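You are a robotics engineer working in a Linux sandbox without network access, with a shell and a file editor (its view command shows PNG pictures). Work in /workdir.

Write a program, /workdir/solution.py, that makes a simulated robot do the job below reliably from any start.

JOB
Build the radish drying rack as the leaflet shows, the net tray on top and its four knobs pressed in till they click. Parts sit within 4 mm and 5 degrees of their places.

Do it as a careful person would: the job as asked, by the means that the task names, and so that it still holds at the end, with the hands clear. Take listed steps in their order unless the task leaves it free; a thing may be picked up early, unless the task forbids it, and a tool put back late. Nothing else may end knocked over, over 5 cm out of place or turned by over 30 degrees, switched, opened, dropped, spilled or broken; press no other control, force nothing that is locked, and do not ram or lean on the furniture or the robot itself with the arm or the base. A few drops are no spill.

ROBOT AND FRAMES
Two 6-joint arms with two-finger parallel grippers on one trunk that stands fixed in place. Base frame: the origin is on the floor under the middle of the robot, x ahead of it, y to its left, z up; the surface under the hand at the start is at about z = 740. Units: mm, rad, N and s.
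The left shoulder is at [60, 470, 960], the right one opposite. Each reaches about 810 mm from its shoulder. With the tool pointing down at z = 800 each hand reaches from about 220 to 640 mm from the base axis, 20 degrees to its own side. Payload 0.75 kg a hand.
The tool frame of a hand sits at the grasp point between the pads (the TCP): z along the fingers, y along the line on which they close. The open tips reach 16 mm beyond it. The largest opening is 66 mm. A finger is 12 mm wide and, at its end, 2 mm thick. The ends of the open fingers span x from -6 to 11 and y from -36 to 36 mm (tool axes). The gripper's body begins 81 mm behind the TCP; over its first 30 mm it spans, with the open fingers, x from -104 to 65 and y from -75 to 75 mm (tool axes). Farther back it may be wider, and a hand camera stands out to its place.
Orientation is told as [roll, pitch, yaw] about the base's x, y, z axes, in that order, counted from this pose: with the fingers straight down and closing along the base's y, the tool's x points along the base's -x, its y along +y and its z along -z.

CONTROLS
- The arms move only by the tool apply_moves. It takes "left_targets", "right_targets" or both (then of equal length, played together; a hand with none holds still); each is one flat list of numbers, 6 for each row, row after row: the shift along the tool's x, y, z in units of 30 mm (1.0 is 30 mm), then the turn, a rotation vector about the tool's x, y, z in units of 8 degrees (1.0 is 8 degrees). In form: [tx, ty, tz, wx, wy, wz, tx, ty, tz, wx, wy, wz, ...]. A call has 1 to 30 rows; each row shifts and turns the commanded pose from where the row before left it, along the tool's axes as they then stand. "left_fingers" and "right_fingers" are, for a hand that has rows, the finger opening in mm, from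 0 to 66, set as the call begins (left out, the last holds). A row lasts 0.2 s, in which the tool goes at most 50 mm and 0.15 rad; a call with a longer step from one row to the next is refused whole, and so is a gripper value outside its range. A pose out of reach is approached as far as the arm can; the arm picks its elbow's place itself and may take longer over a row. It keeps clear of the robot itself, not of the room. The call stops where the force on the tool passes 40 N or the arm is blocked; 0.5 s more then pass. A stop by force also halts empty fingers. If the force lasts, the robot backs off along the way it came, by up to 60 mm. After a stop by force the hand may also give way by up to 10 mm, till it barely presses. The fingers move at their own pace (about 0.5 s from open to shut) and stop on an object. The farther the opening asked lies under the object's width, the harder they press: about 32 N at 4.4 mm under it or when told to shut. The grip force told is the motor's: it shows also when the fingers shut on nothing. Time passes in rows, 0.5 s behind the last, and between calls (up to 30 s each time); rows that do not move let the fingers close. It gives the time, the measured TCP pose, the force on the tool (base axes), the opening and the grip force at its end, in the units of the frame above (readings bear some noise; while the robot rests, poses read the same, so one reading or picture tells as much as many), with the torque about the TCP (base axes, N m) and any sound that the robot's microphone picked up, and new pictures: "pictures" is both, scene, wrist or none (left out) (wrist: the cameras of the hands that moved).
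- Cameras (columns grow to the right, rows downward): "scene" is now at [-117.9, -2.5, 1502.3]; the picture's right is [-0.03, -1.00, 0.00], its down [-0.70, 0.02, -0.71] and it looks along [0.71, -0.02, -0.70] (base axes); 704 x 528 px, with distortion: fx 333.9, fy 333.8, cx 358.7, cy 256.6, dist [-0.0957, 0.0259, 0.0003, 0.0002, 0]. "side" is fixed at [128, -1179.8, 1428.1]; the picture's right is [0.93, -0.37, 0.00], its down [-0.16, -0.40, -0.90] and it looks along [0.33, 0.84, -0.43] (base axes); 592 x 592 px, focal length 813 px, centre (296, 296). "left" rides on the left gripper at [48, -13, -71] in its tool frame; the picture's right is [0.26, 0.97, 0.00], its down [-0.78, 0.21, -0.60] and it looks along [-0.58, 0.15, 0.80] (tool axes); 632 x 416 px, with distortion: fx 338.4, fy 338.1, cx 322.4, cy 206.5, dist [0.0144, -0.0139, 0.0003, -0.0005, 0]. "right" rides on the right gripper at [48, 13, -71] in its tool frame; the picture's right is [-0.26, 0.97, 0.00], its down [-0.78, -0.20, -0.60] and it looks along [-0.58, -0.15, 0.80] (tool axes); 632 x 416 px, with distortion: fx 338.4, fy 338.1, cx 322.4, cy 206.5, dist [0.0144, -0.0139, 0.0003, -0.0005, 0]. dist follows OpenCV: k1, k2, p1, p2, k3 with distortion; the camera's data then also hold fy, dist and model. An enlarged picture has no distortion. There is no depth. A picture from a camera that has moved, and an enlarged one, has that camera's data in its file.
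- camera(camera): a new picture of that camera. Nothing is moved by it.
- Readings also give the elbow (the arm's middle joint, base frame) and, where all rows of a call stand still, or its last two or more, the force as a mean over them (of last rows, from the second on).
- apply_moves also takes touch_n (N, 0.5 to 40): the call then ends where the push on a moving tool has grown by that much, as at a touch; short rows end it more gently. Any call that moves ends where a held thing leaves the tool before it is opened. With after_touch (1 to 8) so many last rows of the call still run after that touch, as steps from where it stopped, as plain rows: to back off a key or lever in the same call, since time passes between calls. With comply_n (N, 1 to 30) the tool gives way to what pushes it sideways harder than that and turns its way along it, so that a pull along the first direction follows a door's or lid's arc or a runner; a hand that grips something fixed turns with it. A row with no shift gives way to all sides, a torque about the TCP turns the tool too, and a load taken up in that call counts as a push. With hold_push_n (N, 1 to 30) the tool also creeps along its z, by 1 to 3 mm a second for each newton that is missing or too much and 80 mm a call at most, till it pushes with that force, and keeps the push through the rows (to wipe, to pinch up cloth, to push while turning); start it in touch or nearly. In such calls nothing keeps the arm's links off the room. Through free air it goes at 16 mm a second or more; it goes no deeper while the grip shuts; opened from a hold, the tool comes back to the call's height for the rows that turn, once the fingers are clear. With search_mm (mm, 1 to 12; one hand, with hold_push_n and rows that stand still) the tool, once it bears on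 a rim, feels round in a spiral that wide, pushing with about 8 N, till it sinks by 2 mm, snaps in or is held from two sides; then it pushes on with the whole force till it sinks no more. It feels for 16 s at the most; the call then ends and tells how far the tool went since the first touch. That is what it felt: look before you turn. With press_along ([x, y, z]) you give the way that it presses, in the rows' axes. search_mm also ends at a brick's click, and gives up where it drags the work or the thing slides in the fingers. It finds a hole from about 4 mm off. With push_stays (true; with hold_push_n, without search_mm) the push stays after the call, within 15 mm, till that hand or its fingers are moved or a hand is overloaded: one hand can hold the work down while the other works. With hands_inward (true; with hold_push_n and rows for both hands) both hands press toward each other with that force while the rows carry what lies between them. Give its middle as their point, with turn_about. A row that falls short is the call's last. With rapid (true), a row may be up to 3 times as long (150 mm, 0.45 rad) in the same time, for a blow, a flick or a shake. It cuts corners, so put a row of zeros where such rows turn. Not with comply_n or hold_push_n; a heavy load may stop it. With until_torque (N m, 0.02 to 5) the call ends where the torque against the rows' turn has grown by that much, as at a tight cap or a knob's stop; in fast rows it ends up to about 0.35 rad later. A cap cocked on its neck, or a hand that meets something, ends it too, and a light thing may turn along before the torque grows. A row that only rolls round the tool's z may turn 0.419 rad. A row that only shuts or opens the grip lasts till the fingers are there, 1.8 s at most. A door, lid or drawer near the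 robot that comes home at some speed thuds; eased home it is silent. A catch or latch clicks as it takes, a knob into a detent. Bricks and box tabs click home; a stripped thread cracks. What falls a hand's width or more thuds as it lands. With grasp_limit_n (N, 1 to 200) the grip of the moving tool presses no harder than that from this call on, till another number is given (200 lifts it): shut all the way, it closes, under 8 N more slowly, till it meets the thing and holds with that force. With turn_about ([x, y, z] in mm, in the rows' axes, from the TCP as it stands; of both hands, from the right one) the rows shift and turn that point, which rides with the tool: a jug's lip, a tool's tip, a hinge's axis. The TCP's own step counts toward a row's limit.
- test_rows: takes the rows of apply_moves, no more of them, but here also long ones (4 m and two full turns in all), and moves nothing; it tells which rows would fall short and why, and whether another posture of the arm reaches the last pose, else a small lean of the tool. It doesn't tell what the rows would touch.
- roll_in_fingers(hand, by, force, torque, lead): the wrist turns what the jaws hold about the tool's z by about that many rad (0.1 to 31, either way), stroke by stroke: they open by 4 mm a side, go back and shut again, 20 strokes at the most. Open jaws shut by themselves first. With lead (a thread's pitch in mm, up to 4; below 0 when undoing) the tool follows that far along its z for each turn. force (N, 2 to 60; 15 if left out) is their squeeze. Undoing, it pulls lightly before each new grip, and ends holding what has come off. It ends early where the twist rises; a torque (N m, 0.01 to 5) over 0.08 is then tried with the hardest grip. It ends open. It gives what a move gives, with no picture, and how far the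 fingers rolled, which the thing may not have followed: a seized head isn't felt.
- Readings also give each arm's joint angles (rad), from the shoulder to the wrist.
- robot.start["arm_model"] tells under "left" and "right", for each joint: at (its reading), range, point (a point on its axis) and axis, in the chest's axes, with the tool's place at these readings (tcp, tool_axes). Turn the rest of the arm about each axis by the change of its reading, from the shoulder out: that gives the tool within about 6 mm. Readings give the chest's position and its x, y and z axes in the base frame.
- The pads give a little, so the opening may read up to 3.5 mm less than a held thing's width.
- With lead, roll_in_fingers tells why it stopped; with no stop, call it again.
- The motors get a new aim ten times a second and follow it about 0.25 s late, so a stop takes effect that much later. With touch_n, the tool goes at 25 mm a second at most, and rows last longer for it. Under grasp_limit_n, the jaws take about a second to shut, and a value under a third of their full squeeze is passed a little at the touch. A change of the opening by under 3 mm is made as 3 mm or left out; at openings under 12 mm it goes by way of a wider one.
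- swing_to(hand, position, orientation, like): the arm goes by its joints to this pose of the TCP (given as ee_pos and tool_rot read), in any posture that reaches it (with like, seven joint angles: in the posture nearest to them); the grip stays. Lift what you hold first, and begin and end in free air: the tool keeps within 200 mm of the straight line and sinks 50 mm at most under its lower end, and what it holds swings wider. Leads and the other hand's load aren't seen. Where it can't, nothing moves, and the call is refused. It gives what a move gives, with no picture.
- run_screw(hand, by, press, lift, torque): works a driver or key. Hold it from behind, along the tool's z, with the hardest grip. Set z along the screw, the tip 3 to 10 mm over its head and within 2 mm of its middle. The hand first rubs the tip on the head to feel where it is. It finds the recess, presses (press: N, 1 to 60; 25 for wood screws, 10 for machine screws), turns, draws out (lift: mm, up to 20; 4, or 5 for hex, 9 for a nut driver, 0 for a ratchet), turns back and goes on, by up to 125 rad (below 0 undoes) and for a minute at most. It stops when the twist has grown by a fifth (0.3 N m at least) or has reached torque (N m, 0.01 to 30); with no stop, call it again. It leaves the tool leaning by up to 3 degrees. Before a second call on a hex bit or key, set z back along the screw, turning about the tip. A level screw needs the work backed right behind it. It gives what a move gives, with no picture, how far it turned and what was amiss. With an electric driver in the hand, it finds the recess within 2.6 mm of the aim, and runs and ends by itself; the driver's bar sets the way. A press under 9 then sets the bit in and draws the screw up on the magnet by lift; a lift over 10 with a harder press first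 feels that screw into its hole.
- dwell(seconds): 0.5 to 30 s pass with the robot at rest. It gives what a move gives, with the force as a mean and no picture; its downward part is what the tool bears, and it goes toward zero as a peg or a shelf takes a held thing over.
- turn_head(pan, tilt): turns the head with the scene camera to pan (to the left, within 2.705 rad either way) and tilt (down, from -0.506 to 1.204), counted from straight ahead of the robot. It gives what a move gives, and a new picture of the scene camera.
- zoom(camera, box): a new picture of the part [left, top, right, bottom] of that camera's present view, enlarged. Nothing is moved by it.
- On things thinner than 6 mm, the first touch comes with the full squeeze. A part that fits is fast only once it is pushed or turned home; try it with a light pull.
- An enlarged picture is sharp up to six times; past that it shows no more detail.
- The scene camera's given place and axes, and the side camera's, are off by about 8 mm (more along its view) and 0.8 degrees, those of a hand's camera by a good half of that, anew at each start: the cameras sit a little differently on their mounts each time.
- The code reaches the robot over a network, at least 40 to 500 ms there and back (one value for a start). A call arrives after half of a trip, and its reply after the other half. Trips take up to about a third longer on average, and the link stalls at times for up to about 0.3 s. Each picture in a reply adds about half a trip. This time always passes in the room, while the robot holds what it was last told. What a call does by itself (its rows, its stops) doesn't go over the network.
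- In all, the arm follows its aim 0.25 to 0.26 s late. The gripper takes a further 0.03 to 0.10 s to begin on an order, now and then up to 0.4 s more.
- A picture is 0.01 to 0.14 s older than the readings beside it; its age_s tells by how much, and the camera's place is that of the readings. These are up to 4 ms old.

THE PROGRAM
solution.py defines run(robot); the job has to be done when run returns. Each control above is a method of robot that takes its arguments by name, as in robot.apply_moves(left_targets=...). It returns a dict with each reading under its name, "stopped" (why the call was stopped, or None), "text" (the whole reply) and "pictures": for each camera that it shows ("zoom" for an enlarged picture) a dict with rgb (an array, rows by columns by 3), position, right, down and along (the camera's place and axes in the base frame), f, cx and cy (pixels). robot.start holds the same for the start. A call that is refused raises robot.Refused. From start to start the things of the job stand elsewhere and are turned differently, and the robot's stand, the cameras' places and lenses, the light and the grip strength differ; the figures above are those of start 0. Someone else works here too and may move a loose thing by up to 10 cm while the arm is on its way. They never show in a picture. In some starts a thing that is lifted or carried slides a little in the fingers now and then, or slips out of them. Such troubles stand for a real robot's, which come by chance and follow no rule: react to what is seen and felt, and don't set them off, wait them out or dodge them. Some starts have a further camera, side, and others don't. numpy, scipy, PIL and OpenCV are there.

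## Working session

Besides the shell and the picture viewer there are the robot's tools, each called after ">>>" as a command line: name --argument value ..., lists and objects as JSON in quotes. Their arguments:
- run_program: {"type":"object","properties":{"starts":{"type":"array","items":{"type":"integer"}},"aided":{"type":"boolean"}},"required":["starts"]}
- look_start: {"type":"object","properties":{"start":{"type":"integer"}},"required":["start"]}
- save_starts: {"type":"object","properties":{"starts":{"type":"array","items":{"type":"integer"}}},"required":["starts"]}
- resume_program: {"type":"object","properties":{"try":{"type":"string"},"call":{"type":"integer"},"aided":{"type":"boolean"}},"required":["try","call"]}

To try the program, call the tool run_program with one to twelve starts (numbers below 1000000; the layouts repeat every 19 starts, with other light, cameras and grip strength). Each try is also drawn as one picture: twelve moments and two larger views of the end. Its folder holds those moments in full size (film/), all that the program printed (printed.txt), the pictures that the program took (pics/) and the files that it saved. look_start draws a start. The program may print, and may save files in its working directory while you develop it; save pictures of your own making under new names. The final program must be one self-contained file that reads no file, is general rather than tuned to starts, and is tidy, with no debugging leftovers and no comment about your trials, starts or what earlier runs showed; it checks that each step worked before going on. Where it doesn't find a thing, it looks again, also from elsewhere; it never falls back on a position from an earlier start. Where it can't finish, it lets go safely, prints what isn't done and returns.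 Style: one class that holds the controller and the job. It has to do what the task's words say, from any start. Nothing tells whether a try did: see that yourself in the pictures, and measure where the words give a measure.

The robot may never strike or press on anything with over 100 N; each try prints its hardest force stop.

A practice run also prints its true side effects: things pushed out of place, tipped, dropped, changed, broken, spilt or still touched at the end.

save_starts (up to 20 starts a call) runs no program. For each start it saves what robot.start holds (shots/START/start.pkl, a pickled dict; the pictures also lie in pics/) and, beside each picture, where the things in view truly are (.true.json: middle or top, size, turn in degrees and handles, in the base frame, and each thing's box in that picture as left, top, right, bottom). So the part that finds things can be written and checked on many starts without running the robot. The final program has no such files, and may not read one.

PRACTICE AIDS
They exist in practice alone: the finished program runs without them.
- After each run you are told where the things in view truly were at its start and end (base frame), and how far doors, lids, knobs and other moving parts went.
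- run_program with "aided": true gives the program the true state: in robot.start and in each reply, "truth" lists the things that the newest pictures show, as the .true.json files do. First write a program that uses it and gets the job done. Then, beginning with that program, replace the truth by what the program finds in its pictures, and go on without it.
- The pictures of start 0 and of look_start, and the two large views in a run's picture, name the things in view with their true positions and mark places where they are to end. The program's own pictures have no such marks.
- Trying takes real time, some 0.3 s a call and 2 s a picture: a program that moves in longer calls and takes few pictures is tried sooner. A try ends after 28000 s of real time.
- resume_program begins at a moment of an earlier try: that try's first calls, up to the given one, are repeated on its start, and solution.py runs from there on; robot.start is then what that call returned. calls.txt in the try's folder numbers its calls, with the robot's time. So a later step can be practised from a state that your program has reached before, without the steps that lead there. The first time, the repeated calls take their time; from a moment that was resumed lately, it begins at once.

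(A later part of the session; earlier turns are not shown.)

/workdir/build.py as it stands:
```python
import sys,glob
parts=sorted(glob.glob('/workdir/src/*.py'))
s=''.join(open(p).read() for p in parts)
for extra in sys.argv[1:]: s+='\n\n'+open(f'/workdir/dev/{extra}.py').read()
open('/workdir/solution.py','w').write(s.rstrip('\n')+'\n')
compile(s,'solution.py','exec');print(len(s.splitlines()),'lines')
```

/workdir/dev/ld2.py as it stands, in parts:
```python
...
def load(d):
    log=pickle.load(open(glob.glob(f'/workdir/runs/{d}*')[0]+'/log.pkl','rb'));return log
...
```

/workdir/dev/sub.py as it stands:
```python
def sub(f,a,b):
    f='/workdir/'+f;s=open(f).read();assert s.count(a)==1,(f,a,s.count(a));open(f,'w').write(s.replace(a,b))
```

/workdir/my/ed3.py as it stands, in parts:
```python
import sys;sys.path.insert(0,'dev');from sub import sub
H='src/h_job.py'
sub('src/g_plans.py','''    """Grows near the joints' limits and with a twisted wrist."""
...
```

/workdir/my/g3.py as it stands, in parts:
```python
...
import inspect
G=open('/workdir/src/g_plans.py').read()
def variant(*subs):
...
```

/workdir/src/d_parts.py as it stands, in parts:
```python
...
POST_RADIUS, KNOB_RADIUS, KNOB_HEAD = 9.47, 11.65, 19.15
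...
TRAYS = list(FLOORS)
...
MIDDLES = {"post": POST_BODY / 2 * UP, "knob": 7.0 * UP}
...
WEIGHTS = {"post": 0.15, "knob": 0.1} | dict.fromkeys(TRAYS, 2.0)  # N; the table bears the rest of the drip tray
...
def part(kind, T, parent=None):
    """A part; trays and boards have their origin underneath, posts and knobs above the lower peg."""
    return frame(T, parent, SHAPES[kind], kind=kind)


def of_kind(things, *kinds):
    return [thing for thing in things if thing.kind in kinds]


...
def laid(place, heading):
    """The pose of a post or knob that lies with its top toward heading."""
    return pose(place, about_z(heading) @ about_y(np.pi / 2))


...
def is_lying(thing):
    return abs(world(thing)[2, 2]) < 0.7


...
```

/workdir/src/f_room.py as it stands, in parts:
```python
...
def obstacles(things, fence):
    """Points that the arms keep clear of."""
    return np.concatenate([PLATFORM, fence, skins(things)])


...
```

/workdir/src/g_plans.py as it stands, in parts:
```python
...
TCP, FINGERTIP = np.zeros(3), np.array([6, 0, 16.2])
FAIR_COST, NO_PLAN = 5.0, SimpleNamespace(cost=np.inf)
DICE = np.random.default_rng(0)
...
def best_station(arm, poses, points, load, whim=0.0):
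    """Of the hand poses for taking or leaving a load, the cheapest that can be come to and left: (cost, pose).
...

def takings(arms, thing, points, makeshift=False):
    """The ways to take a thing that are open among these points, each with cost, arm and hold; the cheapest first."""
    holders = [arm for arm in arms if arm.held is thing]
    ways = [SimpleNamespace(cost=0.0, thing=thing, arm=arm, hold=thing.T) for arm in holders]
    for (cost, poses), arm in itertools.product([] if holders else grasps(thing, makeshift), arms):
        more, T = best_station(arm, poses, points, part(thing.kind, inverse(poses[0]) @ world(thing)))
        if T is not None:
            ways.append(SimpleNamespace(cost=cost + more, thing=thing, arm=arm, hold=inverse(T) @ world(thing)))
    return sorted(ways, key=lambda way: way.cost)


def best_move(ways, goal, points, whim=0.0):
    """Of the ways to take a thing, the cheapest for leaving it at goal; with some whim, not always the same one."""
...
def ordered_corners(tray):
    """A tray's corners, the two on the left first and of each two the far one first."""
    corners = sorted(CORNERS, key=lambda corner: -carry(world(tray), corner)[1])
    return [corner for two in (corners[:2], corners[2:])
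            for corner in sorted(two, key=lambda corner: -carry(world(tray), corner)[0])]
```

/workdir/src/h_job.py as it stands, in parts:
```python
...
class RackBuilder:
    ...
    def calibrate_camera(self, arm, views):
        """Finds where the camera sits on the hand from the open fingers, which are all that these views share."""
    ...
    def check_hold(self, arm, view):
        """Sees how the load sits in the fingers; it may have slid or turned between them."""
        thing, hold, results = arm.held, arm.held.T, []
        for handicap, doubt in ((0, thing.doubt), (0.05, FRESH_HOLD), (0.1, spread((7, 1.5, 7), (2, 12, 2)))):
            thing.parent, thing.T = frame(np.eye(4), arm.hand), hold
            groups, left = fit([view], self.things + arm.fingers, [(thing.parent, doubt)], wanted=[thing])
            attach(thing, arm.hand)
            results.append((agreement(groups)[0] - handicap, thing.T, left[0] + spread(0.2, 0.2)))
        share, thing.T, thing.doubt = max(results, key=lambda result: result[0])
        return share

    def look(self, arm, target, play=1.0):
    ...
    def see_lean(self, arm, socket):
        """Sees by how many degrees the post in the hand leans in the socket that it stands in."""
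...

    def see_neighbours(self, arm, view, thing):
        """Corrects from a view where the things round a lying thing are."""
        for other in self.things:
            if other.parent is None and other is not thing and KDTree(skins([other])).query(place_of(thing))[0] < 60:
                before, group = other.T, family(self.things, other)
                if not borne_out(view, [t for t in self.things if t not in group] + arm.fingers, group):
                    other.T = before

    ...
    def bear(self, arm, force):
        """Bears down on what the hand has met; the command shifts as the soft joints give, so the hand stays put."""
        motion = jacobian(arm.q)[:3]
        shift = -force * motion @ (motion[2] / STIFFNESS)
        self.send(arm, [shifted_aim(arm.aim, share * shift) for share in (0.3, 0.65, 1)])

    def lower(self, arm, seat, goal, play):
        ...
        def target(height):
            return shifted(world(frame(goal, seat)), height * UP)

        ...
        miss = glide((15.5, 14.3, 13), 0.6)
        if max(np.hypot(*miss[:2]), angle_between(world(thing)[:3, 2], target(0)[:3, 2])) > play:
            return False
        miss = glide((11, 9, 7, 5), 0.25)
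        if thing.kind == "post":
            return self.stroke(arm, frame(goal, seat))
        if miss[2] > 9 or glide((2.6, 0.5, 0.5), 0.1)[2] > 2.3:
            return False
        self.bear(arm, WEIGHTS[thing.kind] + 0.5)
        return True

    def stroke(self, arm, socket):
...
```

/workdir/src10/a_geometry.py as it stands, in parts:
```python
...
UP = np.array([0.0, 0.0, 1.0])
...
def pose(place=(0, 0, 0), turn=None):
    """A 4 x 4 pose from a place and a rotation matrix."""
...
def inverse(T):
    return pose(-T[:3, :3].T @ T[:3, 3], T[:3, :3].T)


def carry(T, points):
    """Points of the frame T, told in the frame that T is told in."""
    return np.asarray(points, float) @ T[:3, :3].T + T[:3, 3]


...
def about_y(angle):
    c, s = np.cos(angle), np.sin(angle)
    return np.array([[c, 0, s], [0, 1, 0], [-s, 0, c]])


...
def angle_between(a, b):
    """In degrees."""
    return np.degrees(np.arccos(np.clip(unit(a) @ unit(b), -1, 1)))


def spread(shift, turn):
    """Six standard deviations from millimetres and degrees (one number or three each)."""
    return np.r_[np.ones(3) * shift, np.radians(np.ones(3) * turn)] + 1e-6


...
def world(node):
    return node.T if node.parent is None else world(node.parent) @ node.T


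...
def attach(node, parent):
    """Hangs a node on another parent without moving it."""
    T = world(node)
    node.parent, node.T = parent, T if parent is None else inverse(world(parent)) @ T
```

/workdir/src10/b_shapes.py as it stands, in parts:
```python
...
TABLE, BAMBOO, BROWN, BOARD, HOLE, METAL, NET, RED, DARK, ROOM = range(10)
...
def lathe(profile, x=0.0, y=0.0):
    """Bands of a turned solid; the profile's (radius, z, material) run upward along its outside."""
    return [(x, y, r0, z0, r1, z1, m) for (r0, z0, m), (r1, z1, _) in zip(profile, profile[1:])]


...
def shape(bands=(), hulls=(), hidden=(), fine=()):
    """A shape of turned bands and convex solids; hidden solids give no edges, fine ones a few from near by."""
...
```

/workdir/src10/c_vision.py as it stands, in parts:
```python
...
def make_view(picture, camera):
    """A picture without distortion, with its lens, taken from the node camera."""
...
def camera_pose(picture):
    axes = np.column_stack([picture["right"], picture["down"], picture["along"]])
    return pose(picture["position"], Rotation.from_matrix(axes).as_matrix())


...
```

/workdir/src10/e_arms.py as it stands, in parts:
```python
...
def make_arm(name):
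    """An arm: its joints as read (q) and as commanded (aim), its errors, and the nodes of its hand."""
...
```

```bash
cd /workdir; cp -r src my/src_v2; python - <<'E'
import sys;sys.path.insert(0,'dev')
from sub import sub
sub('src/h_job.py','''    def see_neighbours(self, arm, view, thing):''','''    def see_seating(self, arm, goal):
        """Sees whether the knob in the hand stands at goal; with its peg on the rim it swivels or slides up."""
        knob, view, results = arm.held, self.hand_view(arm), []
        hold, doubt, middle = knob.T, knob.doubt, pose(carry(knob.T, KNOB_HEAD / 2 * UP))
        for swivel in np.radians((0, 30, -30, 60, -60, 90, -90)):
            knob.T, knob.doubt = middle @ pose(turn=about_y(swivel)) @ inverse(middle) @ hold, doubt
            results.append((self.check_hold(arm, view) - 0.1 * (swivel != 0), knob.T, knob.doubt))
            if results[0][0] > 0.7:
                break
        _, knob.T, knob.doubt = max(results, key=lambda result: result[0])
        return (world(knob) - goal)[2, 3] < 6 and angle_between(world(knob)[:3, 2], goal[:3, 2]) < 20

    def see_neighbours(self, arm, view, thing):''')
sub('src/h_job.py','''        self.bear(arm, WEIGHTS[thing.kind] + 0.5)
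        return True
''','''        self.bear(arm, WEIGHTS[thing.kind] + 0.5)
        return thing.kind != "knob" or self.see_seating(arm, target(0))
''')
E
cat src/*.py > /tmp/cand.py
cat > my/sw1.py <<'E'
import sys,json,pickle,glob,os,time,cv2,numpy as np
sys.path.insert(0,'/tmp')
from cand import *
import cand
np.set_printoptions(precision=1,suppress=True,linewidth=200)
def pic(f):
    j=json.load(open(f[:-4]+'.json'));j['rgb']=cv2.imread(f)[...,::-1];return j
class B(RackBuilder):
    def __init__(s): s.things=[];s.shares=[]
    def hand_view(s,arm): return s.view
    def check_hold(s,arm,view):
        r=super().check_hold(arm,view);s.shares.append(round(r,2));return r
mounts={}
def setup(d,f):
    name='left' if 'left' in f else 'right';arm=make_arm(name);b=B();p=pic(f)
    arm.hand.T=camera_pose(p)@inverse(arm.camera.T)
    if (d,name) not in mounts:
        fs=sorted((int(os.path.basename(g).split('_')[0]),g) for g in glob.glob(f'/workdir/runs/{d}/pics/*_{name}.png'))[:7]
        for side,fi in zip((-1,1),arm.fingers): fi.T=pose((0,side*33,0))
        b.calibrate_camera(arm,[make_view(pic(g),arm.camera) for _,g in fs]);mounts[d,name]=arm.camera.T
    arm.camera.T=mounts[d,name]
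    for side,fi in zip((-1,1),arm.fingers): fi.T=pose((0,side*11.5,0))
    b.view=make_view(p,arm.camera)
    return b,arm
def first_hold(b,arm):
    best=[]
    for z in (4,8):
        k=part('knob',pose(carry(arm.hand.T,(1.5,0,z))-9.5*UP));attach(k,arm.hand);k.doubt=spread((3,1,3),2);arm.held=k;b.things=[k]
        best.append((b.check_hold(arm,b.view),k))
    s,k=max(best,key=lambda r:r[0]);arm.held=k;b.things=[k];return s,k
def judge(b,arm,k,goal):
    b.shares=[];t=time.time();ok=b.see_seating(arm,goal)
    return f'ok={ok} up={(world(k)-goal)[2,3]:.1f} lean={angle_between(world(k)[:3,2],goal[:3,2]):.0f} {b.shares} {time.time()-t:.1f}s'
if __name__=='__main__':
    d='093_start184'
    b,arm=setup(d,f'/workdir/runs/{d}/pics/834_left.png');s,k=first_hold(b,arm);print('before',s,angle_between(world(k)[:3,2],UP),k.T[:3,3],k.T[:3,2])
    b2,arm2=setup(d,'/workdir/runs/094_start184/pics/849_left.png');k.parent=arm2.hand;arm2.held=k
    goal=world(k);tray=part('net tray',np.eye(4));b2.things=[k]
    print('swivelled:',judge(b2,arm2,k,goal))
    for d,n,f,_ in pickle.load(open('/tmp/held.pkl','rb'))[1::2]:
        b,arm=setup(d,f);s,k=first_hold(b,arm);lean0=angle_between(world(k)[:3,2],UP)
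        cam=angle_between(k.T[:3,2],arm.camera.T[:3,3]-carry(k.T,9.5*UP))
        head=[(0,0),(10.9,0),(KNOB_RADIUS,3.6),(KNOB_RADIUS,14.15),(9.05,KNOB_HEAD),(0,KNOB_HEAD)]
        k.shape=shape(lathe([(r,z,RED) for r,z in head]))
        print(d[-3:],n,f'view {cam:.0f} first {s:.2f} lean {lean0:.0f} |',judge(b,arm,k,world(k)),flush=True)
E
timeout 560 python my/sw1.py
```

```text
before 0.5986301369863014 4.735493451966062 [-5.1 -0.4 18.2] [ 0.5  0.  -0.8]
swivelled: ok=False up=6.7 lean=59 [np.float64(0.28), np.float64(0.35), np.float64(0.36), np.float64(0.4), np.float64(0.4), np.float64(0.08), np.float64(0.2)] 0.5s
176 646 view 59 first 0.50 lean 0 | ok=True up=-0.0 lean=0 [np.float64(0.52), np.float64(0.27), np.float64(0.16), np.float64(0.34), np.float64(0.23), np.float64(0.21), np.float64(0.27)] 0.5s
176 698 view 59 first 0.49 lean 0 | ok=True up=-0.0 lean=0 [np.float64(0.48), np.float64(0.23), np.float64(0.26), np.float64(0.25), np.float64(0.27), np.float64(0.19), np.float64(0.32)] 0.5s
176 754 view 73 first 0.55 lean 1 | ok=True up=0.0 lean=0 [np.float64(0.5), np.float64(0.24), np.float64(0.28), np.float64(0.26), np.float64(0.28), np.float64(0.19), np.float64(0.22)] 0.5s
176 804 view 37 first 0.52 lean 0 | ok=True up=0.0 lean=0 [np.float64(0.49), np.float64(0.5), np.float64(0.26), np.float64(0.33), np.float64(0.2), np.float64(0.22), np.float64(0.31)] 0.6s
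177 615 view 57 first 0.60 lean 0 | ok=True up=0.0 lean=0 [np.float64(0.64), np.float64(0.25), np.float64(0.12), np.float64(0.33), np.float64(0.23), np.float64(0.21), np.float64(0.22)] 0.4s
177 673 view 43 first 0.61 lean 0 | ok=True up=0.0 lean=0 [np.float64(0.62), np.float64(0.43), np.float64(0.32), np.float64(0.41), np.float64(0.28), np.float64(0.3), np.float64(0.25)] 0.5s
177 727 view 57 first 0.51 lean 0 | ok=True up=-0.0 lean=0 [np.float64(0.55), np.float64(0.25), np.float64(0.33), np.float64(0.34), np.float64(0.25), np.float64(0.28), np.float64(0.27)] 0.5s
177 779 view 44 first 0.49 lean 0 | ok=True up=0.0 lean=0 [np.float64(0.5), np.float64(0.42), np.float64(0.23), np.float64(0.43), np.float64(0.24), np.float64(0.28), np.float64(0.22)] 0.6s
178 605 view 71 first 0.59 lean 1 | ok=True up=0.0 lean=0 [np.float64(0.56), np.float64(0.25), np.float64(0.29), np.float64(0.26), np.float64(0.32), np.float64(0.25), np.float64(0.23)] 0.5s
178 663 view 51 first 0.58 lean 0 | ok=True up=0.4 lean=0 [np.float64(0.58), np.float64(0.43), np.float64(0.26), np.float64(0.61), np.float64(0.3), np.float64(0.29), np.float64(0.34)] 0.6s
178 719 view 63 first 0.52 lean 0 | ok=True up=-0.0 lean=0 [np.float64(0.57), np.float64(0.27), np.float64(0.29), np.float64(0.37), np.float64(0.21), np.float64(0.22), np.float64(0.32)] 0.6s
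178 770 view 50 first 0.62 lean 0 | ok=True up=-0.0 lean=0 [np.float64(0.64), np.float64(0.48), np.float64(0.24), np.float64(0.53), np.float64(0.28), np.float64(0.31), np.float64(0.28)] 0.6s
179 563 view 63 first 0.57 lean 0 | ok=True up=0.0 lean=0 [np.float64(0.6), np.float64(0.27), np.float64(0.28), np.float64(0.25), np.float64(0.18), np.float64(0.28), np.float64(0.21)] 0.6s
179 615 view 63 first 0.65 lean 0 | ok=True up=0.0 lean=0 [np.float64(0.67), np.float64(0.26), np.float64(0.35), np.float64(0.25), np.float64(0.29), np.float64(0.24), np.float64(0.29)] 0.6s
179 667 view 57 first 0.64 lean 0 | ok=True up=0.1 lean=0 [np.float64(0.62), np.float64(0.25), np.float64(0.23), np.float64(0.28), np.float64(0.29), np.float64(0.22), np.float64(0.25)] 0.5s
179 721 view 48 first 0.51 lean 0 | ok=True up=0.0 lean=0 [np.float64(0.5), np.float64(0.41), np.float64(0.19), np.float64(0.45), np.float64(0.32), np.float64(0.22), np.float64(0.28)] 0.5s
180 639 view 71 first 0.55 lean 0 | ok=True up=-0.0 lean=0 [np.float64(0.52), np.float64(0.24), np.float64(0.32), np.float64(0.31), np.float64(0.28), np.float64(0.22), np.float64(0.25)] 0.5s
180 690 view 66 first 0.48 lean 1 | ok=True up=-0.0 lean=0 [np.float64(0.64), np.float64(0.39), np.float64(0.37), np.float64(0.28), np.float64(0.4), np.float64(0.33), np.float64(0.32)] 0.4s
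180 802 view 46 first 0.53 lean 0 | ok=True up=0.1 lean=0 [np.float64(0.58), np.float64(0.55), np.float64(0.33), np.float64(0.56), np.float64(0.32), np.float64(0.3), np.float64(0.3)] 0.5s
181 633 view 58 first 0.52 lean 0 | ok=True up=-0.0 lean=0 [np.float64(0.51), np.float64(0.18), np.float64(0.25), np.float64(0.27), np.float64(0.17), np.float64(0.18), np.float64(0.19)] 0.6s
181 693 view 59 first 0.62 lean 0 | ok=True up=0.0 lean=0 [np.float64(0.62), np.float64(0.24), np.float64(0.27), np.float64(0.26), np.float64(0.25), np.float64(0.23), np.float64(0.27)] 0.6s
181 749 view 55 first 0.49 lean 0 | ok=True up=0.0 lean=0 [np.float64(0.49), np.float64(0.18), np.float64(0.09), np.float64(0.34), np.float64(0.22), np.float64(0.21), np.float64(0.27)] 0.5s
181 802 view 50 first 0.64 lean 0 | ok=True up=0.3 lean=0 [np.float64(0.62), np.float64(0.44), np.float64(0.27), np.float64(0.59), np.float64(0.36), np.float64(0.27), np.float64(0.3)] 0.6s
182 653 view 62 first 0.58 lean 0 | ok=True up=-0.0 lean=0 [np.float64(0.66), np.float64(0.29), np.float64(0.25), np.float64(0.42), np.float64(0.27), np.float64(0.29), np.float64(0.28)] 0.5s
182 708 view 42 first 0.49 lean 0 | ok=True up=-0.0 lean=0 [np.float64(0.53), np.float64(0.43), np.float64(0.24), np.float64(0.45), np.float64(0.25), np.float64(0.23), np.float64(0.31)] 0.5s
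182 855 view 62 first 0.62 lean 0 | ok=True up=0.0 lean=0 [np.float64(0.69), np.float64(0.28), np.float64(0.34), np.float64(0.37), np.float64(0.27), np.float64(0.25), np.float64(0.3)] 0.6s
183 696 view 51 first 0.58 lean 0 | ok=True up=0.0 lean=0 [np.float64(0.58), np.float64(0.34), np.float64(0.24), np.float64(0.31), np.float64(0.35), np.float64(0.31), np.float64(0.27)] 0.6s
183 765 view 45 first 0.56 lean 0 | ok=True up=0.0 lean=0 [np.float64(0.55), np.float64(0.41), np.float64(0.28), np.float64(0.45), np.float64(0.29), np.float64(0.26), np.float64(0.29)] 0.6s
183 825 view 69 first 0.52 lean 7 | ok=True up=0.0 lean=0 [np.float64(0.55), np.float64(0.28), np.float64(0.29), np.float64(0.27), np.float64(0.3), np.float64(0.25), np.float64(0.25)] 0.6s
183 881 view 44 first 0.61 lean 0 | ok=True up=-0.0 lean=0 [np.float64(0.7)] 0.1s
184 650 view 61 first 0.62 lean 0 | ok=True up=-0.0 lean=0 [np.float64(0.74)] 0.1s
184 707 view 62 first 0.67 lean 1 | ok=True up=0.0 lean=0 [np.float64(0.74)] 0.1s
184 761 view 47 first 0.61 lean 0 | ok=True up=-0.0 lean=0 [np.float64(0.69), np.float64(0.44), np.float64(0.49), np.float64(0.51), np.float64(0.32), np.float64(0.25), np.float64(0.25)] 0.6s
184 818 view 14 first 0.45 lean 1 | ok=False up=1.1 lean=30 [np.float64(0.5), np.float64(0.37), np.float64(0.63), np.float64(0.31), np.float64(0.4), np.float64(0.18), np.float64(0.17)] 0.5s
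184 834 view 10 first 0.60 lean 5 | ok=True up=-0.1 lean=0 [np.float64(0.68), np.float64(0.33), np.float64(0.71), np.float64(0.34), np.float64(0.34), np.float64(0.22), np.float64(0.16)] 0.5s
185 701 view 57 first 0.51 lean 0 | ok=True up=-0.0 lean=0 [np.float64(0.61), np.float64(0.33), np.float64(0.22), np.float64(0.47), np.float64(0.25), np.float64(0.19), np.float64(0.23)] 0.6s
185 749 view 46 first 0.53 lean 0 | ok=True up=0.0 lean=0 [np.float64(0.55), np.float64(0.47), np.float64(0.25), np.float64(0.34), np.float64(0.27), np.float64(0.22), np.float64(0.31)] 0.6s
185 798 view 59 first 0.57 lean 0 | ok=True up=0.0 lean=0 [np.float64(0.6), np.float64(0.26), np.float64(0.23), np.float64(0.35), np.float64(0.22), np.float64(0.34), np.float64(0.29)] 0.6s
185 854 view 47 first 0.60 lean 0 | ok=True up=0.0 lean=0 [np.float64(0.59), np.float64(0.52), np.float64(0.26), np.float64(0.65), np.float64(0.29), np.float64(0.25), np.float64(0.3)] 0.6s
185 869 view 50 first 0.56 lean 0 | ok=True up=-0.0 lean=0 [np.float64(0.56), np.float64(0.38), np.float64(0.24), np.float64(0.44), np.float64(0.27), np.float64(0.29), np.float64(0.26)] 0.6s
186 669 view 53 first 0.56 lean 0 | ok=True up=0.0 lean=0 [np.float64(0.6), np.float64(0.43), np.float64(0.32), np.float64(0.58), np.float64(0.39), np.float64(0.32), np.float64(0.38)] 0.6s
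186 721 view 53 first 0.57 lean 0 | ok=True up=0.1 lean=0 [np.float64(0.62), np.float64(0.43), np.float64(0.28), np.float64(0.64), np.float64(0.36), np.float64(0.26), np.float64(0.31)] 0.6s
186 771 view 47 first 0.55 lean 0 | ok=True up=-0.1 lean=0 [np.float64(0.62), np.float64(0.48), np.float64(0.29), np.float64(0.44), np.float64(0.32), np.float64(0.18), np.float64(0.27)] 0.7s
186 828 view 34 first 0.59 lean 0 | ok=True up=-0.0 lean=0 [np.float64(0.6), np.float64(0.57), np.float64(0.35), np.float64(0.46), np.float64(0.31), np.float64(0.2), np.float64(0.34)] 0.6s
187 702 view 47 first 0.38 lean 0 | ok=True up=0.0 lean=0 [np.float64(0.4), np.float64(0.26), np.float64(0.17), np.float64(0.31), np.float64(0.21), np.float64(0.23), np.float64(0.2)] 0.6s
187 759 view 59 first 0.51 lean 0 | ok=True up=-0.0 lean=0 [np.float64(0.62), np.float64(0.24), np.float64(0.26), np.float64(0.23), np.float64(0.28), np.float64(0.27), np.float64(0.23)] 0.6s
187 895 view 47 first 0.63 lean 0 | ok=True up=-0.0 lean=0 [np.float64(0.63), np.float64(0.44), np.float64(0.33), np.float64(0.54), np.float64(0.4), np.float64(0.24), np.float64(0.35)] 0.6s
```

```bash
cd /workdir; for f in r1 r7 r10; do echo "== $f"; cat my/$f.py | cut -c1-220; done; sed -n 617,678p src/h_job.py; sed -n 707,723p src/h_job.py
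```

```text
== r1
# offline rehearsal of the planning, with perfect arms and no pictures
import sys;sys.path.insert(0,'/workdir/dev')
import lib
from lib import *
lib.aim_for=lambda arm,q:q
class Fake:
    Refused=KeyboardInterrupt
    def __init__(s,r): s.start=r
class R(RackBuilder):
    def send(s,arm,aims,opening=None,**k):
        arm.aim=arm.q=aims[-1].copy();arm.hand.T=hand_pose(arm,arm.q);s.rows+=len(aims);arm.force=np.zeros(3)
        if opening is not None: arm.width=opening or (WIDTHS[s.cur.kind]-1)
    def slide(s,arm,point,goal,*a):
        s.send(arm,[s.reach(arm,shifted(arm.hand.T,goal-carry(arm.hand.T,point)))])
    def bear(s,*a): pass
    def look(s,*a): s.snapped=True
    def see_neighbours(s,*a): pass
    def hand_view(s,*a): pass
    def check_hold(s,*a): return 1
    def see_lean(s,*a): return 0
    def calibrate(s):
        s.park(*s.arms);s.calibrated=True
        for arm in s.arms:
            tray=min(of_kind(s.things,*TRAYS),key=lambda t:np.linalg.norm(place_of(t)-arm.shoulder));n=0
            heading = bearing(place_of(tray) - arm.shoulder);near = max(0.0, np.linalg.norm((place_of(tray) - arm.shoulder)[:2]) - 500)
            for ahead,height,turn,tilt,roll in TRAY_LOOKOUTS: n+=s.visit(arm,pose(place_of(tray)+about_z(heading)@(ahead-near,0,height),leaning(heading+turn,tilt,roll)))
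            s.out.append(f'cal{n}');s.park(arm)
    def survey(s):
        s.park(*s.arms);s.awkward=[k for k in of_kind(s.things,'knob','post') if k.parent is None];s.surveyed=True
    def move(s,plan,seat,goal):
        if plan.cost==np.inf: return super().move(plan,seat,goal)
        s.cur=plan.thing;tag=plan.thing.kind[0]+('' if seat else '@%.0f,%.0f'%tuple(goal[:2,3]))
        T=best_leaving(plan.arm,plan.thing.kind,plan.hold,world(frame(goal,seat)),s.points(plan.thing))[1];L=part(plan.thing.kind,plan.hold)
        M=[shoulder_load(joints_for(plan.arm,X),L)/1000 for X in (world(plan.thing)@inverse(plan.hold),T)]
        s.out.append(f'{tag}:{plan.arm.name[0].upper()}{plan.cost:.1f}'+(f'({M[0]:.1f}>{M[1]:.1f})' if max(M)>13.3 else ''))
        try: super().move(plan,seat,goal)
        except RuntimeError as e: s.out.append(f'!!{e}');raise
    def seize(s,arm,t,h):
        s.cur=t
        if t.kind==TRAYS[0]: s.out.append('d%.0f,%.0f,%.0f>%.0f,%.0f,%.0f:'%(*t.T[:2,3],np.degrees(bearing(t.T[:,0]))%180,*s.site[:2,3],np.degrees(bearing(s.site[:,0]))%180)+arm.name[0])
        return super().seize(arm,t,h)
    def press(s,k):
        try: super().press(k)
        except RuntimeError as e: s.out.append(f'!!{e}');raise
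for n in map(int,sys.argv[1:]):
    d=glob.glob(f'/workdir/runs/02[23]_start{19+n%19}')[0];b=R(Fake(pickle.load(open(d+'/log.pkl','rb'))[0][2]))
    st=pickle.load(open(d+'/state.pkl','rb'));st.pop('unchecked');st.pop('clicks',0);b.__dict__.update(st);b.out=[];b.rows=0;t0=time.time()
    tt=of_kind(shot(n%19)[1],'knob');off=np.mean([place_of(k) for k in of_kind(b.things,'knob')],0)-np.mean([place_of(k) for k in tt],0)
    for a in b.arms: a.errors[6:8]=off[:2];a.hand.T=hand_pose(a,a.q)
    if n>=19:
        rng=np.random.default_rng(n)
        for _ in range(300):
            t=rng.choice([t for t in b.things if t.parent is None and t.kind!='board']);T=t.T;a=rng.uniform(0,7);t.T=shifted(pose(T[:3,3],about_z(rng.uniform(-.3,.3))@T[:3,:3]),rng.uniform(40,100)*np.array([np.cos(a),np.
            P=skins([t]);c=((P[:,:2]-PLAN[0,0])/4).astype(int).clip(0,np.array(b.table.shape)-1)
            if KDTree(b.points(t)[:,:2]).query(P[:,:2])[0].min()>15 and b.table[c[:,0],c[:,1]].all() and min(np.linalg.norm(place_of(t)-a.shoulder) for a in b.arms)<740: b.out.append(f'moved {t.kind} {place_of(t)[:2].rou
            t.T=T
    b.work();print(n,f'{time.time()-t0:.0f}s',b.rows,*b.out,flush=True)
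    pickle.dump((b.things,b.fence,b.arms),open(f'/tmp/end{n}.pkl','wb'))
    im=np.full((800,1600,3),255,np.uint8);im[np.kron(b.table,np.ones((4,4)))[:790,:1600].nonzero()]=230
    for P,c in ((b.fence,(255,0,0)),(skins(b.things),(0,0,0))):
        for p in P: cv2.circle(im,(int(p[1]+800),int(p[0]-170)),1,c,-1)
    cv2.imwrite(f'/workdir/my/plan_{n}.png',cv2.resize(im[::-1,::-1],None,fx=.5,fy=.5,interpolation=cv2.INTER_AREA))
== r7
# rehearsal that tells how knobs are carried
import sys
src=open('/workdir/my/r1.py').read()
head,tail=src[:src.index('for n in map(int')],src[src.index('for n in map(int'):]
exec(head)
R0=R
class R(R0):
    def drive(s,arm,path,**k):
        if arm.held and arm.held.kind=='knob':
            P=np.array([hand_pose(arm,q)@arm.held.T for q in path])
            h=P[:,2,3]-TABLE_Z;tilt=np.degrees(np.arccos(P[:,2,2].clip(-1,1)))
            s.out.append(f'[{len(h)}r max{h.max():.0f} hi{((h>150)).sum()} bad{((h>150)&(tilt>20)).sum()}]')
            tot[:]+= (len(h),(h>150).sum(),((h>150)&(tilt>20)).sum())
        super().drive(arm,path,**k)
tot=np.zeros(3,int)
exec(tail.replace("*b.out,flush","*[o for o in b.out if o[0] in 'k[!'],tot,flush"))
== r10
# the last knob lies on the wrong side: rehearsal on many layouts, from the ends of rehearsed builds
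import sys
src=open('/workdir/my/r1.py').read();exec(src[:src.index('for n in map(int')])
lib.PATIENCE=0
for n in map(int,sys.argv[1:]):
    d=glob.glob(f'/workdir/runs/02[23]_start{19+n%19}')[0];start=pickle.load(open(d+'/log.pkl','rb'))[0][2]
    for side in (1,-1):
        b=R(Fake(start));st=pickle.load(open(d+'/state.pkl','rb'));st.pop('unchecked');st.pop('clicks',0);b.__dict__.update(st)
        b.things,b.fence,b.arms=pickle.load(open(f'/tmp/end{n}.pkl','rb'));b.out=[];b.rows=0;b.calibrated=True;b.surveyed=False;t0=time.time()
        top=of_kind(b.things,TRAYS[-1])[0];corner=ordered_corners(top)[2 if side>0 else 0];k=standing_in(b.things,top,corner)
        b.clicked={0,1,2,3};b.site=world(of_kind(b.things,TRAYS[0])[0])
        k.parent=None;k.T=laid(np.array([430,520*side,751.6]),0.3);b.undone=True
        import io,contextlib
        o=io.StringIO()
        with contextlib.redirect_stdout(o): b.work()
        print(n,side,b.site[:2,3].round(),round(np.degrees(bearing(b.site[:,0]))%180),f'{time.time()-t0:.0f}s',*b.out[:6],'' if 'is built' in o.getvalue() else 'FAILED',flush=True)
            self.send(arm, aims[-1:])
            trim += 0.7 * (top - carry(arm.hand.T, FINGERTIP)) * (1, 1, 0)
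            if self.snapped or arm.force[2] > 35.5:
                break
        self.send(arm, aims[::-1])
        self.lift(arm, FINGERTIP, HOVER)
        if not self.snapped:
            raise RuntimeError("a knob does not click")
        self.snapped, self.setbacks = False, 0

    # ------------------------------------------------------------ building

    def loose(self, kind):
        """The parts of a kind that are not in the rack: one that is in a hand, or else all."""
        held = of_kind([arm.held for arm in self.arms if arm.held], kind)
        return held or [thing for thing in of_kind(self.things, kind) if lineage(thing)[-1].kind != TRAYS[0]]

    def choose_site(self, base, knob_cost):
        """A pose for the rack that both arms reach well, if possible where its base stands now."""
        knobs, trays = self.loose("knob"), of_kind(self.things, *TRAYS)
        around = np.r_[self.fence, skins(of_kind(self.things, "board", *TRAYS[1:]))]
        around = around[np.unique(np.round(around[:, :2] / 6), axis=0, return_index=True)[1]]
        options = [(0.0, base.T)] + [(1.5, T) for T in SITES]
        options = [(cost + site_cost(self.arms, T, around), T) for cost, T in options]
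        ways = {tray.kind: takings(self.arms, tray, self.points(tray, *knobs)) for tray in trays}
        points, best = self.points(*knobs, *trays), (np.inf, None)
        for cost, T in sorted(options, key=lambda option: option[0]):
            if cost >= best[0]:
                break
            track = sweep(base.T, T, 20)
            cost += sum(knob_cost for knob in knobs if in_the_way(track, skins([knob]), 12))
            if cost >= best[0] or in_the_way(track, around, 8):
                continue
            for more in building_costs(self.arms, T, {k: ways[k] for k in TRAYS[T is base.T:]}, points):
                cost += max(0, more - 3)
                if cost >= best[0]:
                    break
            else:
                best = (cost, T)
        if best[1] is None:
            raise RuntimeError("there is no room for the rack")
        return best[1]

    def free_spots(self, thing, later):
        """Spots on the table for a thing: in reach, in view and clear of the present and the later things."""
        others, eye = [other for other in self.things + later if other is not thing], place_of(self.lens)
        spots = PLAN[::5, ::5][~grown(~self.table, 110 if thing.kind in TRAYS else 50)[::5, ::5]]
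        room = KDTree(obstacles(others, self.fence)[:, :2]).query(spots)[0]
        spots = np.c_[spots, np.full(len(spots), TABLE_Z)]
        seen = cast(others, eye, unit(spots + 10 * UP - eye))[3] < 0
        reach = np.min([np.linalg.norm((spots - arm.shoulder)[:, :2], axis=1) for arm in self.arms], axis=0)
        edge, way = KDTree(PLAN[~self.table]).query(spots[:, :2])[0], np.linalg.norm(spots - place_of(thing), axis=1)
        order = np.abs(reach - 400) / 100 + 100 / (room + 1) + 70 / edge + way / 400
        spots = [spots[k] for k in np.argsort(order) if room[k] > 45 and seen[k] and reach[k] < 620]
        while spots:
            yield spots[0]
            spots = [spot for spot in spots if np.linalg.norm(spot - spots[0]) > 90]

    def free_places(self, thing, later):
        """Places out of the way, each a seat and a pose in its frame: for a post the boards' holes, then the table.

        Last for a knob comes the floor of the net tray on the rack, where both arms can reach it.
        if thing.kind not in TRAYS:
            lying = [set_down(thing.kind, pose(spot) @ spin @ pose(turn=world(thing)[:3, :3]))
                     for spot in self.free_spots(thing, []) for spin in SPINS[::3]]
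            places += [(None, shifted(T, drop * UP)) for drop in (0, 10, 20, 40) for T in lying]
        elif gap_around(thing.origin, points) > 3:
            places.insert(0, (None, thing.origin))
        for seat, goal in places:
            if best_leaving(arm, thing.kind, thing.T, world(frame(goal, seat)), points)[0] < np.inf:
                self.surveyed = False
                return self.leave(arm, seat, goal)
        raise RuntimeError(f"there is no place to put the {thing.kind} down")

    def clear_site(self):
        """Lays aside one knob or stray post that the rack would cover, hide or put out of reach; tells if it did."""
        base, eye = of_kind(self.things, TRAYS[0])[0], place_of(self.lens)
        track = [part(TRAYS[0], T) for T in sweep(base.T, self.site, 40)[1:-1]]
        for thing in list(self.awkward):
```

```bash
cd /workdir; ls /tmp/end*.pkl | wc -l; python - <<'E'
import sys;sys.path.insert(0,'dev')
from sub import sub
sub('src/g_plans.py','''def takings(arms, thing, points, makeshift=False):''','''def is_end_on(arm, load):
    """Whether a load in the hand is a knob that hides its own peg from the camera, so that its lean cannot be seen."""
    return load.kind == "knob" and angle_between(load.T[:3, 2], arm.camera.T[:3, 3] - carry(load.T, MIDDLES["knob"])) < 28


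def takings(arms, thing, points, makeshift=False):''')
sub('src/g_plans.py','''        more, T = best_station(arm, poses, points, part(thing.kind, inverse(poses[0]) @ world(thing)))
        if T is not None:
            ways.append(SimpleNamespace(cost=cost + more, thing=thing, arm=arm, hold=inverse(T) @ world(thing)))
''','''        load = part(thing.kind, inverse(poses[0]) @ world(thing))
        more, T = best_station(arm, poses, points, load)
        more += END_ON_COST * is_end_on(arm, load)
        if T is not None:
            ways.append(SimpleNamespace(cost=cost + more, thing=thing, arm=arm, hold=inverse(T) @ world(thing)))
''')
sub('src/g_plans.py','''FAIR_COST, NO_PLAN = 5.0, SimpleNamespace(cost=np.inf)''','''FAIR_COST, END_ON_COST, NO_PLAN = 5.0, 3.0, SimpleNamespace(cost=np.inf)''')
E
head -20 dev/lib.py
cat > my/sw2.py <<'E'
import sys;sys.path.insert(0,'/workdir/dev')
import lib
from lib import *
rng=np.random.default_rng(int(sys.argv[1]));rows=[]
for n in map(int,sys.argv[2:]):
    things,fence,arms=pickle.load(open(f'/tmp/end{n}.pkl','rb'))
    top=of_kind(things,TRAYS[-1])[0];things=[t for t in things if t.kind!='knob'];pts=obstacles(things,fence)
    for arm in arms: arm.held=None;arm.slack=np.eye(4)
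    for _ in range(8):
        while True:
            p=np.array([rng.uniform(320,480),rng.uniform(-520,520),751.65])
            if KDTree(pts[:,:2]).query(p[:2])[0]>45: break
        k=part('knob',laid(p,rng.uniform(0,7)))
        lib.END_ON_COST=0;ways=takings(arms,k,pts)
        ends=[w for w in ways if is_end_on(w.arm,part('knob',w.hold))];rest=[w for w in ways if not is_end_on(w.arm,part('knob',w.hold))]
        for ci,c in enumerate(ordered_corners(top)):
            goal=world(top)@pose(c);a=best_move(ends,goal,pts).cost;b=best_move(rest,goal,pts).cost
            rows.append((a,b))
            if a<b and a<8: print(n,p[:2].round(),ci,f'end-on {a:.1f} other {b:.1f}',flush=True)
rows=np.array(rows);print(len(rows),'fair',(rows.min(1)<5).sum(),'end-on best & fair',((rows[:,0]<rows[:,1])&(rows[:,0]<5)).sum())
E
(timeout 200 python my/sw2.py 1 0 1 2 3 4 5 6 7 8 > /tmp/o1.txt 2>&1 &) ; timeout 200 python my/sw2.py 2 9 10 11 12 13 14 15 16 17 > /tmp/o2.txt 2>&1; sleep 5; cat /tmp/o1.txt /tmp/o2.txt
```

```text
19
import glob,time,pickle,json,sys
import os
for _p in sorted(glob.glob(os.environ.get('SRC','/workdir/src')+'/*.py')): exec(compile(open(_p).read(),_p,'exec'))
np.set_printoptions(precision=2,suppress=True,linewidth=170)
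def draw(view,groups,scale=2):
    im=cv2.resize(view.rgb.clip(0,255).astype(np.uint8),None,fx=scale,fy=scale,interpolation=cv2.INTER_CUBIC)
    for g in groups:
        if g.view is not view: continue
        ok=(g.weight>0)&(np.abs(edge_gaps(g))<1.3) if hasattr(g,'weight') else np.ones(len(g.points),bool)
        for p,o in zip(edge_pixels(g),ok):
            cv2.circle(im,tuple(int(x) for x in np.round(((p+.5)*scale-.5)*16)),14 if scale<3 else 24,(0,255,0) if o else (255,0,255),-1,cv2.LINE_AA,4)
    return im
def mont(ims,n,path,scale=1):
    h=max(i.shape[0] for i in ims);w=max(i.shape[1] for i in ims)
    ims=[np.pad(i,((0,h-i.shape[0]),(0,w-i.shape[1]),(0,0))) for i in ims]
    while len(ims)%n: ims.append(ims[0]*0)
    m=np.vstack([np.hstack(ims[i:i+n]) for i in range(0,len(ims),n)])
    if scale!=1: m=cv2.resize(m,None,fx=scale,fy=scale,interpolation=cv2.INTER_AREA if scale<1 else cv2.INTER_CUBIC)
    cv2.imwrite(path,m[...,::-1])
def truth_things(T):
2 [ 414. -495.] 0 end-on 3.8 other 4.1
2 [ 443. -300.] 0 end-on 3.9 other 4.2
2 [ 431. -334.] 0 end-on 4.1 other 4.8
2 [ 387. -410.] 0 end-on 4.0 other 4.3
4 [367. 361.] 2 end-on 4.0 other 4.2
7 [323. 339.] 2 end-on 4.5 other 4.5
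7 [333. 444.] 2 end-on 4.7 other 4.8
7 [335. 137.] 0 end-on 3.9 other 4.0
7 [335. 137.] 1 end-on 3.8 other 3.9
7 [335. 137.] 2 end-on 3.7 other 3.8
7 [335. 137.] 3 end-on 3.6 other 3.7
8 [446. 432.] 2 end-on 3.9 other 5.1
8 [330. 483.] 2 end-on 4.3 other 4.3
288 fair 189 end-on best & fair 13
10 [ 336. -480.] 0 end-on 3.9 other 4.1
10 [349. 108.] 0 end-on 3.6 other 3.7
10 [349. 108.] 1 end-on 3.4 other 3.5
11 [ 446. -507.] 0 end-on 3.9 other 4.8
11 [354. -62.] 0 end-on 4.7 other 5.6
11 [354. -62.] 1 end-on 4.5 other 5.7
11 [354. -62.] 2 end-on 4.6 other 5.6
11 [354. -62.] 3 end-on 4.6 other 5.7
11 [ 443. -453.] 0 end-on 3.7 other 5.2
13 [438. 492.] 2 end-on 3.7 other 4.2
13 [362. -81.] 2 end-on 3.9 other inf
14 [ 377. -322.] 1 end-on 6.5 other inf
15 [ 330. -345.] 0 end-on 4.5 other inf
15 [ 345. -334.] 0 end-on 4.3 other 5.0
17 [ 445. -465.] 0 end-on 4.2 other 4.5
288 fair 196 end-on best & fair 14
```

```bash
cd /workdir; python - <<'E'
import sys;sys.path.insert(0,'dev')
from sub import sub
sub('src/g_plans.py','FAIR_COST, END_ON_COST, NO_PLAN = 5.0, 3.0, SimpleNamespace(cost=np.inf)','FAIR_COST, NO_PLAN = 5.0, SimpleNamespace(cost=np.inf)')
sub('src/g_plans.py','more += END_ON_COST * is_end_on(arm, load)','more += FAIR_COST * is_end_on(arm, load)')
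sub('src/g_plans.py','''    """Whether a load in the hand is a knob that hides its own peg from the camera, so that its lean cannot be seen."""
    return load.kind == "knob" and angle_between(load.T[:3, 2], arm.camera.T[:3, 3] - carry(load.T, MIDDLES["knob"])) < 28
''','''    """Whether a load in the hand is a knob that hides its own peg from the camera, so that its lean cannot be seen."""
    sight = arm.camera.T[:3, 3] - carry(load.T, MIDDLES["knob"])
    return load.kind == "knob" and angle_between(load.T[:3, 2], sight) < 28
''')
sub('src/h_job.py','''        share, thing.T, thing.doubt = max(results, key=lambda result: result[0])
        return share
''','''        thing.match, thing.T, thing.doubt = max(results, key=lambda result: result[0])
        return thing.match
''')
sub('src/h_job.py','''        hold, doubt, middle = knob.T, knob.doubt, pose(carry(knob.T, KNOB_HEAD / 2 * UP))
''','''        hold, doubt, match, middle = knob.T, knob.doubt, knob.match, pose(carry(knob.T, KNOB_HEAD / 2 * UP))
''')
sub('src/h_job.py','''            results.append((self.check_hold(arm, view) - 0.1 * (swivel != 0), knob.T, knob.doubt))
            if results[0][0] > 0.7:
''','''            results.append((self.check_hold(arm, view) - 0.05 * (swivel != 0), knob.T, knob.doubt))
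            if results[0][0] > 0.7 * match:
''')
sub('src/h_job.py','return thing.kind != "knob" or self.see_seating(arm, target(0))','return thing.kind != "knob" or is_lying(thing) or self.see_seating(arm, target(0))')
sub('my/r1.py','    def see_lean(s,*a): return 0\n','    def see_lean(s,*a): return 0\n    def see_seating(s,*a): return True\n')
sub('my/sw1.py',"    s,k=max(best,key=lambda r:r[0]);arm.held=k","    s,k=max(best,key=lambda r:r[0]);k.match=s;arm.held=k")
E
grep -n "def is_lying" -A3 src/*.py; sed -n 59,80p src/h_job.py; diff -r my/src_v2 src; cat src/*.py > /tmp/cand.py; awk 'length>120' /tmp/cand.py
(timeout 400 python my/r1.py 13 2 11 15 > /tmp/o1.txt 2>&1 &); timeout 200 python my/sw1.py 2>&1 | sed 's/np.float64//g' | awk 'NR<=2 || /False/ || /, /'; timeout 300 python my/r1.py 7 14 8 > /tmp/o2.txt 2>&1; cat /tmp/o1.txt /tmp/o2.txt | cut -c1-420
```

```text
src/d_parts.py:128:def is_lying(thing):
src/d_parts.py-129-    return abs(world(thing)[2, 2]) < 0.7
src/d_parts.py-130-
src/d_parts.py-131-
    def send(self, arm, aims, opening=None, **options):
        """Takes the commanded pose through these joint aims."""
        aims = [q for a, b in zip([arm.aim] + aims, aims) for q in joint_line(a, b, 48, eased=False)]
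        if opening is not None:
            options[f"{arm.name}_fingers"] = opening
        for first in range(0, len(aims), 30):
            batch = aims[first:first + 30]
            options[f"{arm.name}_targets"] = rows_between([arm.aim] + batch).ravel().tolist()
            reply = self.robot.apply_moves(**options)
            self.read(reply)
            halted = reply["stopped"] or "out of reach" in reply["text"]
            arm.aim = arm.q.copy() if halted else batch[-1]
            if halted:
                arm.way, arm.sag = np.zeros(6), np.zeros(6)
            if arm.held and arm.width < 3:
                self.things = [thing for thing in self.things if arm.held not in lineage(thing)]
                lost, arm.held = arm.held, None
                raise RuntimeError(f"the {lost.kind} slipped out of the {arm.name} hand")
            if halted:
                raise RuntimeError(f"the {arm.name} arm stopped: {reply['stopped'] or 'out of reach'}")
        return reply

diff -r my/src_v2/g_plans.py src/g_plans.py
121a122,127
> def is_end_on(arm, load):
>     """Whether a load in the hand is a knob that hides its own peg from the camera, so that its lean cannot be seen."""
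>     sight = arm.camera.T[:3, 3] - carry(load.T, MIDDLES["knob"])
>     return load.kind == "knob" and angle_between(load.T[:3, 2], sight) < 28
> 
> 
127c133,135
<         more, T = best_station(arm, poses, points, part(thing.kind, inverse(poses[0]) @ world(thing)))
---
>         load = part(thing.kind, inverse(poses[0]) @ world(thing))
>         more, T = best_station(arm, poses, points, load)
>         more += FAIR_COST * is_end_on(arm, load)
diff -r my/src_v2/h_job.py src/h_job.py
319,320c319,320
<         share, thing.T, thing.doubt = max(results, key=lambda result: result[0])
<         return share
---
>         thing.match, thing.T, thing.doubt = max(results, key=lambda result: result[0])
>         return thing.match
386a387,398
>     def see_seating(self, arm, goal):
>         """Sees whether the knob in the hand stands at goal; with its peg on the rim it swivels or slides up."""
>         knob, view, results = arm.held, self.hand_view(arm), []
>         hold, doubt, match, middle = knob.T, knob.doubt, knob.match, pose(carry(knob.T, KNOB_HEAD / 2 * UP))
>         for swivel in np.radians((0, 30, -30, 60, -60, 90, -90)):
>             knob.T, knob.doubt = middle @ pose(turn=about_y(swivel)) @ inverse(middle) @ hold, doubt
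>             results.append((self.check_hold(arm, view) - 0.05 * (swivel != 0), knob.T, knob.doubt))
>             if results[0][0] > 0.7 * match:
>                 break
>         _, knob.T, knob.doubt = max(results, key=lambda result: result[0])
>         return (world(knob) - goal)[2, 3] < 6 and angle_between(world(knob)[:3, 2], goal[:3, 2]) < 20
> 
503c515
<         return True
---
>         return thing.kind != "knob" or is_lying(thing) or self.see_seating(arm, target(0))
before 0.5986301369863014 4.735493451966062 [-5.1 -0.4 18.2] [ 0.5  0.  -0.8]
swivelled: ok=False up=6.7 lean=59 [(0.28), (0.35), (0.36), (0.4), (0.4), (0.08), (0.2)] 0.6s
The rack is built and its four knobs have clicked.
13 63s 2260 cal7 cal7 d575,182,71>520,220,90:l k@350,240:L1.2 k@370,160:L1.3 p:L1.1 p:L1.0 p:L1.3 p:L1.2 s:L0.9 p:L1.0 p:L1.0 p:L1.9 p:R2.6 n:L11.5(14.8>9.2) k:L3.2 k:L3.0 k:R3.0 k@330,180:L0.9 k:L4.6
The rack is built and its four knobs have clicked.
2 37s 2390 cal7 cal7 d479,-39,95>460,-35,90:r k@310,120:L1.2 k@430,-600:R1.2 p:L1.1 p:L1.1 p:R0.9 p:R0.9 s:L2.0(10.1>13.4) p:L1.4 p:L2.3(13.4>9.1) p:R1.4 p:R1.1 n:R1.4 k:L2.8 k:L2.8 k:R2.7 k@450,380:L1.5 k:L3.0
The rack is built and its four knobs have clicked.
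11 59s 2178 cal7 cal7 d524,-103,100>480,-125,90:r k@330,180:L1.5 p:R1.5 p:L1.0 p:R1.1 p:R1.1 s:L4.2(12.6>13.9) p:L2.0 p:L1.2 p:R0.9 p:R0.9 n:R0.9 k:L3.0 k:L2.9 k:R4.3 k:R3.2
The rack is built and its four knobs have clicked.
15 101s 2309 cal7 cal7 k@350,200:L1.7 k@450,480:L0.8 k@330,-160:R1.6 d562,-121,1>480,-80,105:r p:L1.5 p:L1.5 p:R1.1 p:R1.0 s:L2.9(12.1>13.6) p:L1.4 p:L1.6 p:R1.1 p:R0.8 n:R1.0 k:L2.9 k:L2.9 k:R3.2 k:R3.3
The rack is built and its four knobs have clicked.
7 45s 2340 cal7 cal7 d507,34,107>480,25,90:l k@450,-520:R1.6 p:L1.0 p:R3.0 k@470,-440:R10.4(13.4>11.2) p:R1.0 p:R0.9 s:L1.4 p:L1.0 p:L0.8 p:R1.1 p:L1.7 n:R1.9 k:L3.4 k:R3.2 k:R2.7 k:R2.8
The rack is built and its four knobs have clicked.
14 49s 2387 cal7 cal7 d580,63,19>500,55,165:l k@310,160:L1.9 k@430,620:L2.1 k@450,540:L5.0 p:L2.0 p:L1.0 p:R2.7(10.8>13.4) p:R1.0 s:L1.2 p:L2.8 p:L0.8 p:R2.5 p:R1.1 n:R3.4(9.2>13.6) k:L3.0 k:L4.0 k:R3.0 k:L2.9
The rack is built and its four knobs have clicked.
8 62s 2135 cal7 cal7 d495,62,143>440,70,90:l k@430,620:L1.2 p:L1.0 p:L1.0 p:R1.1 p:R1.0 s:L0.9 p:L0.9 p:L0.8 p:R1.1 p:R1.7 n:R2.8 k:L2.9 k:L2.7 k:R3.2 k:R2.8
```

```bash
cd /workdir; python build.py; cp solution.py my/final_v3.py; md5sum solution.py; grep -n -E "truth|open\(|pickle|imwrite" solution.py
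```

```text
2239 lines
49f00a2d9f59d7a7793a0de7446f8032  solution.py
```

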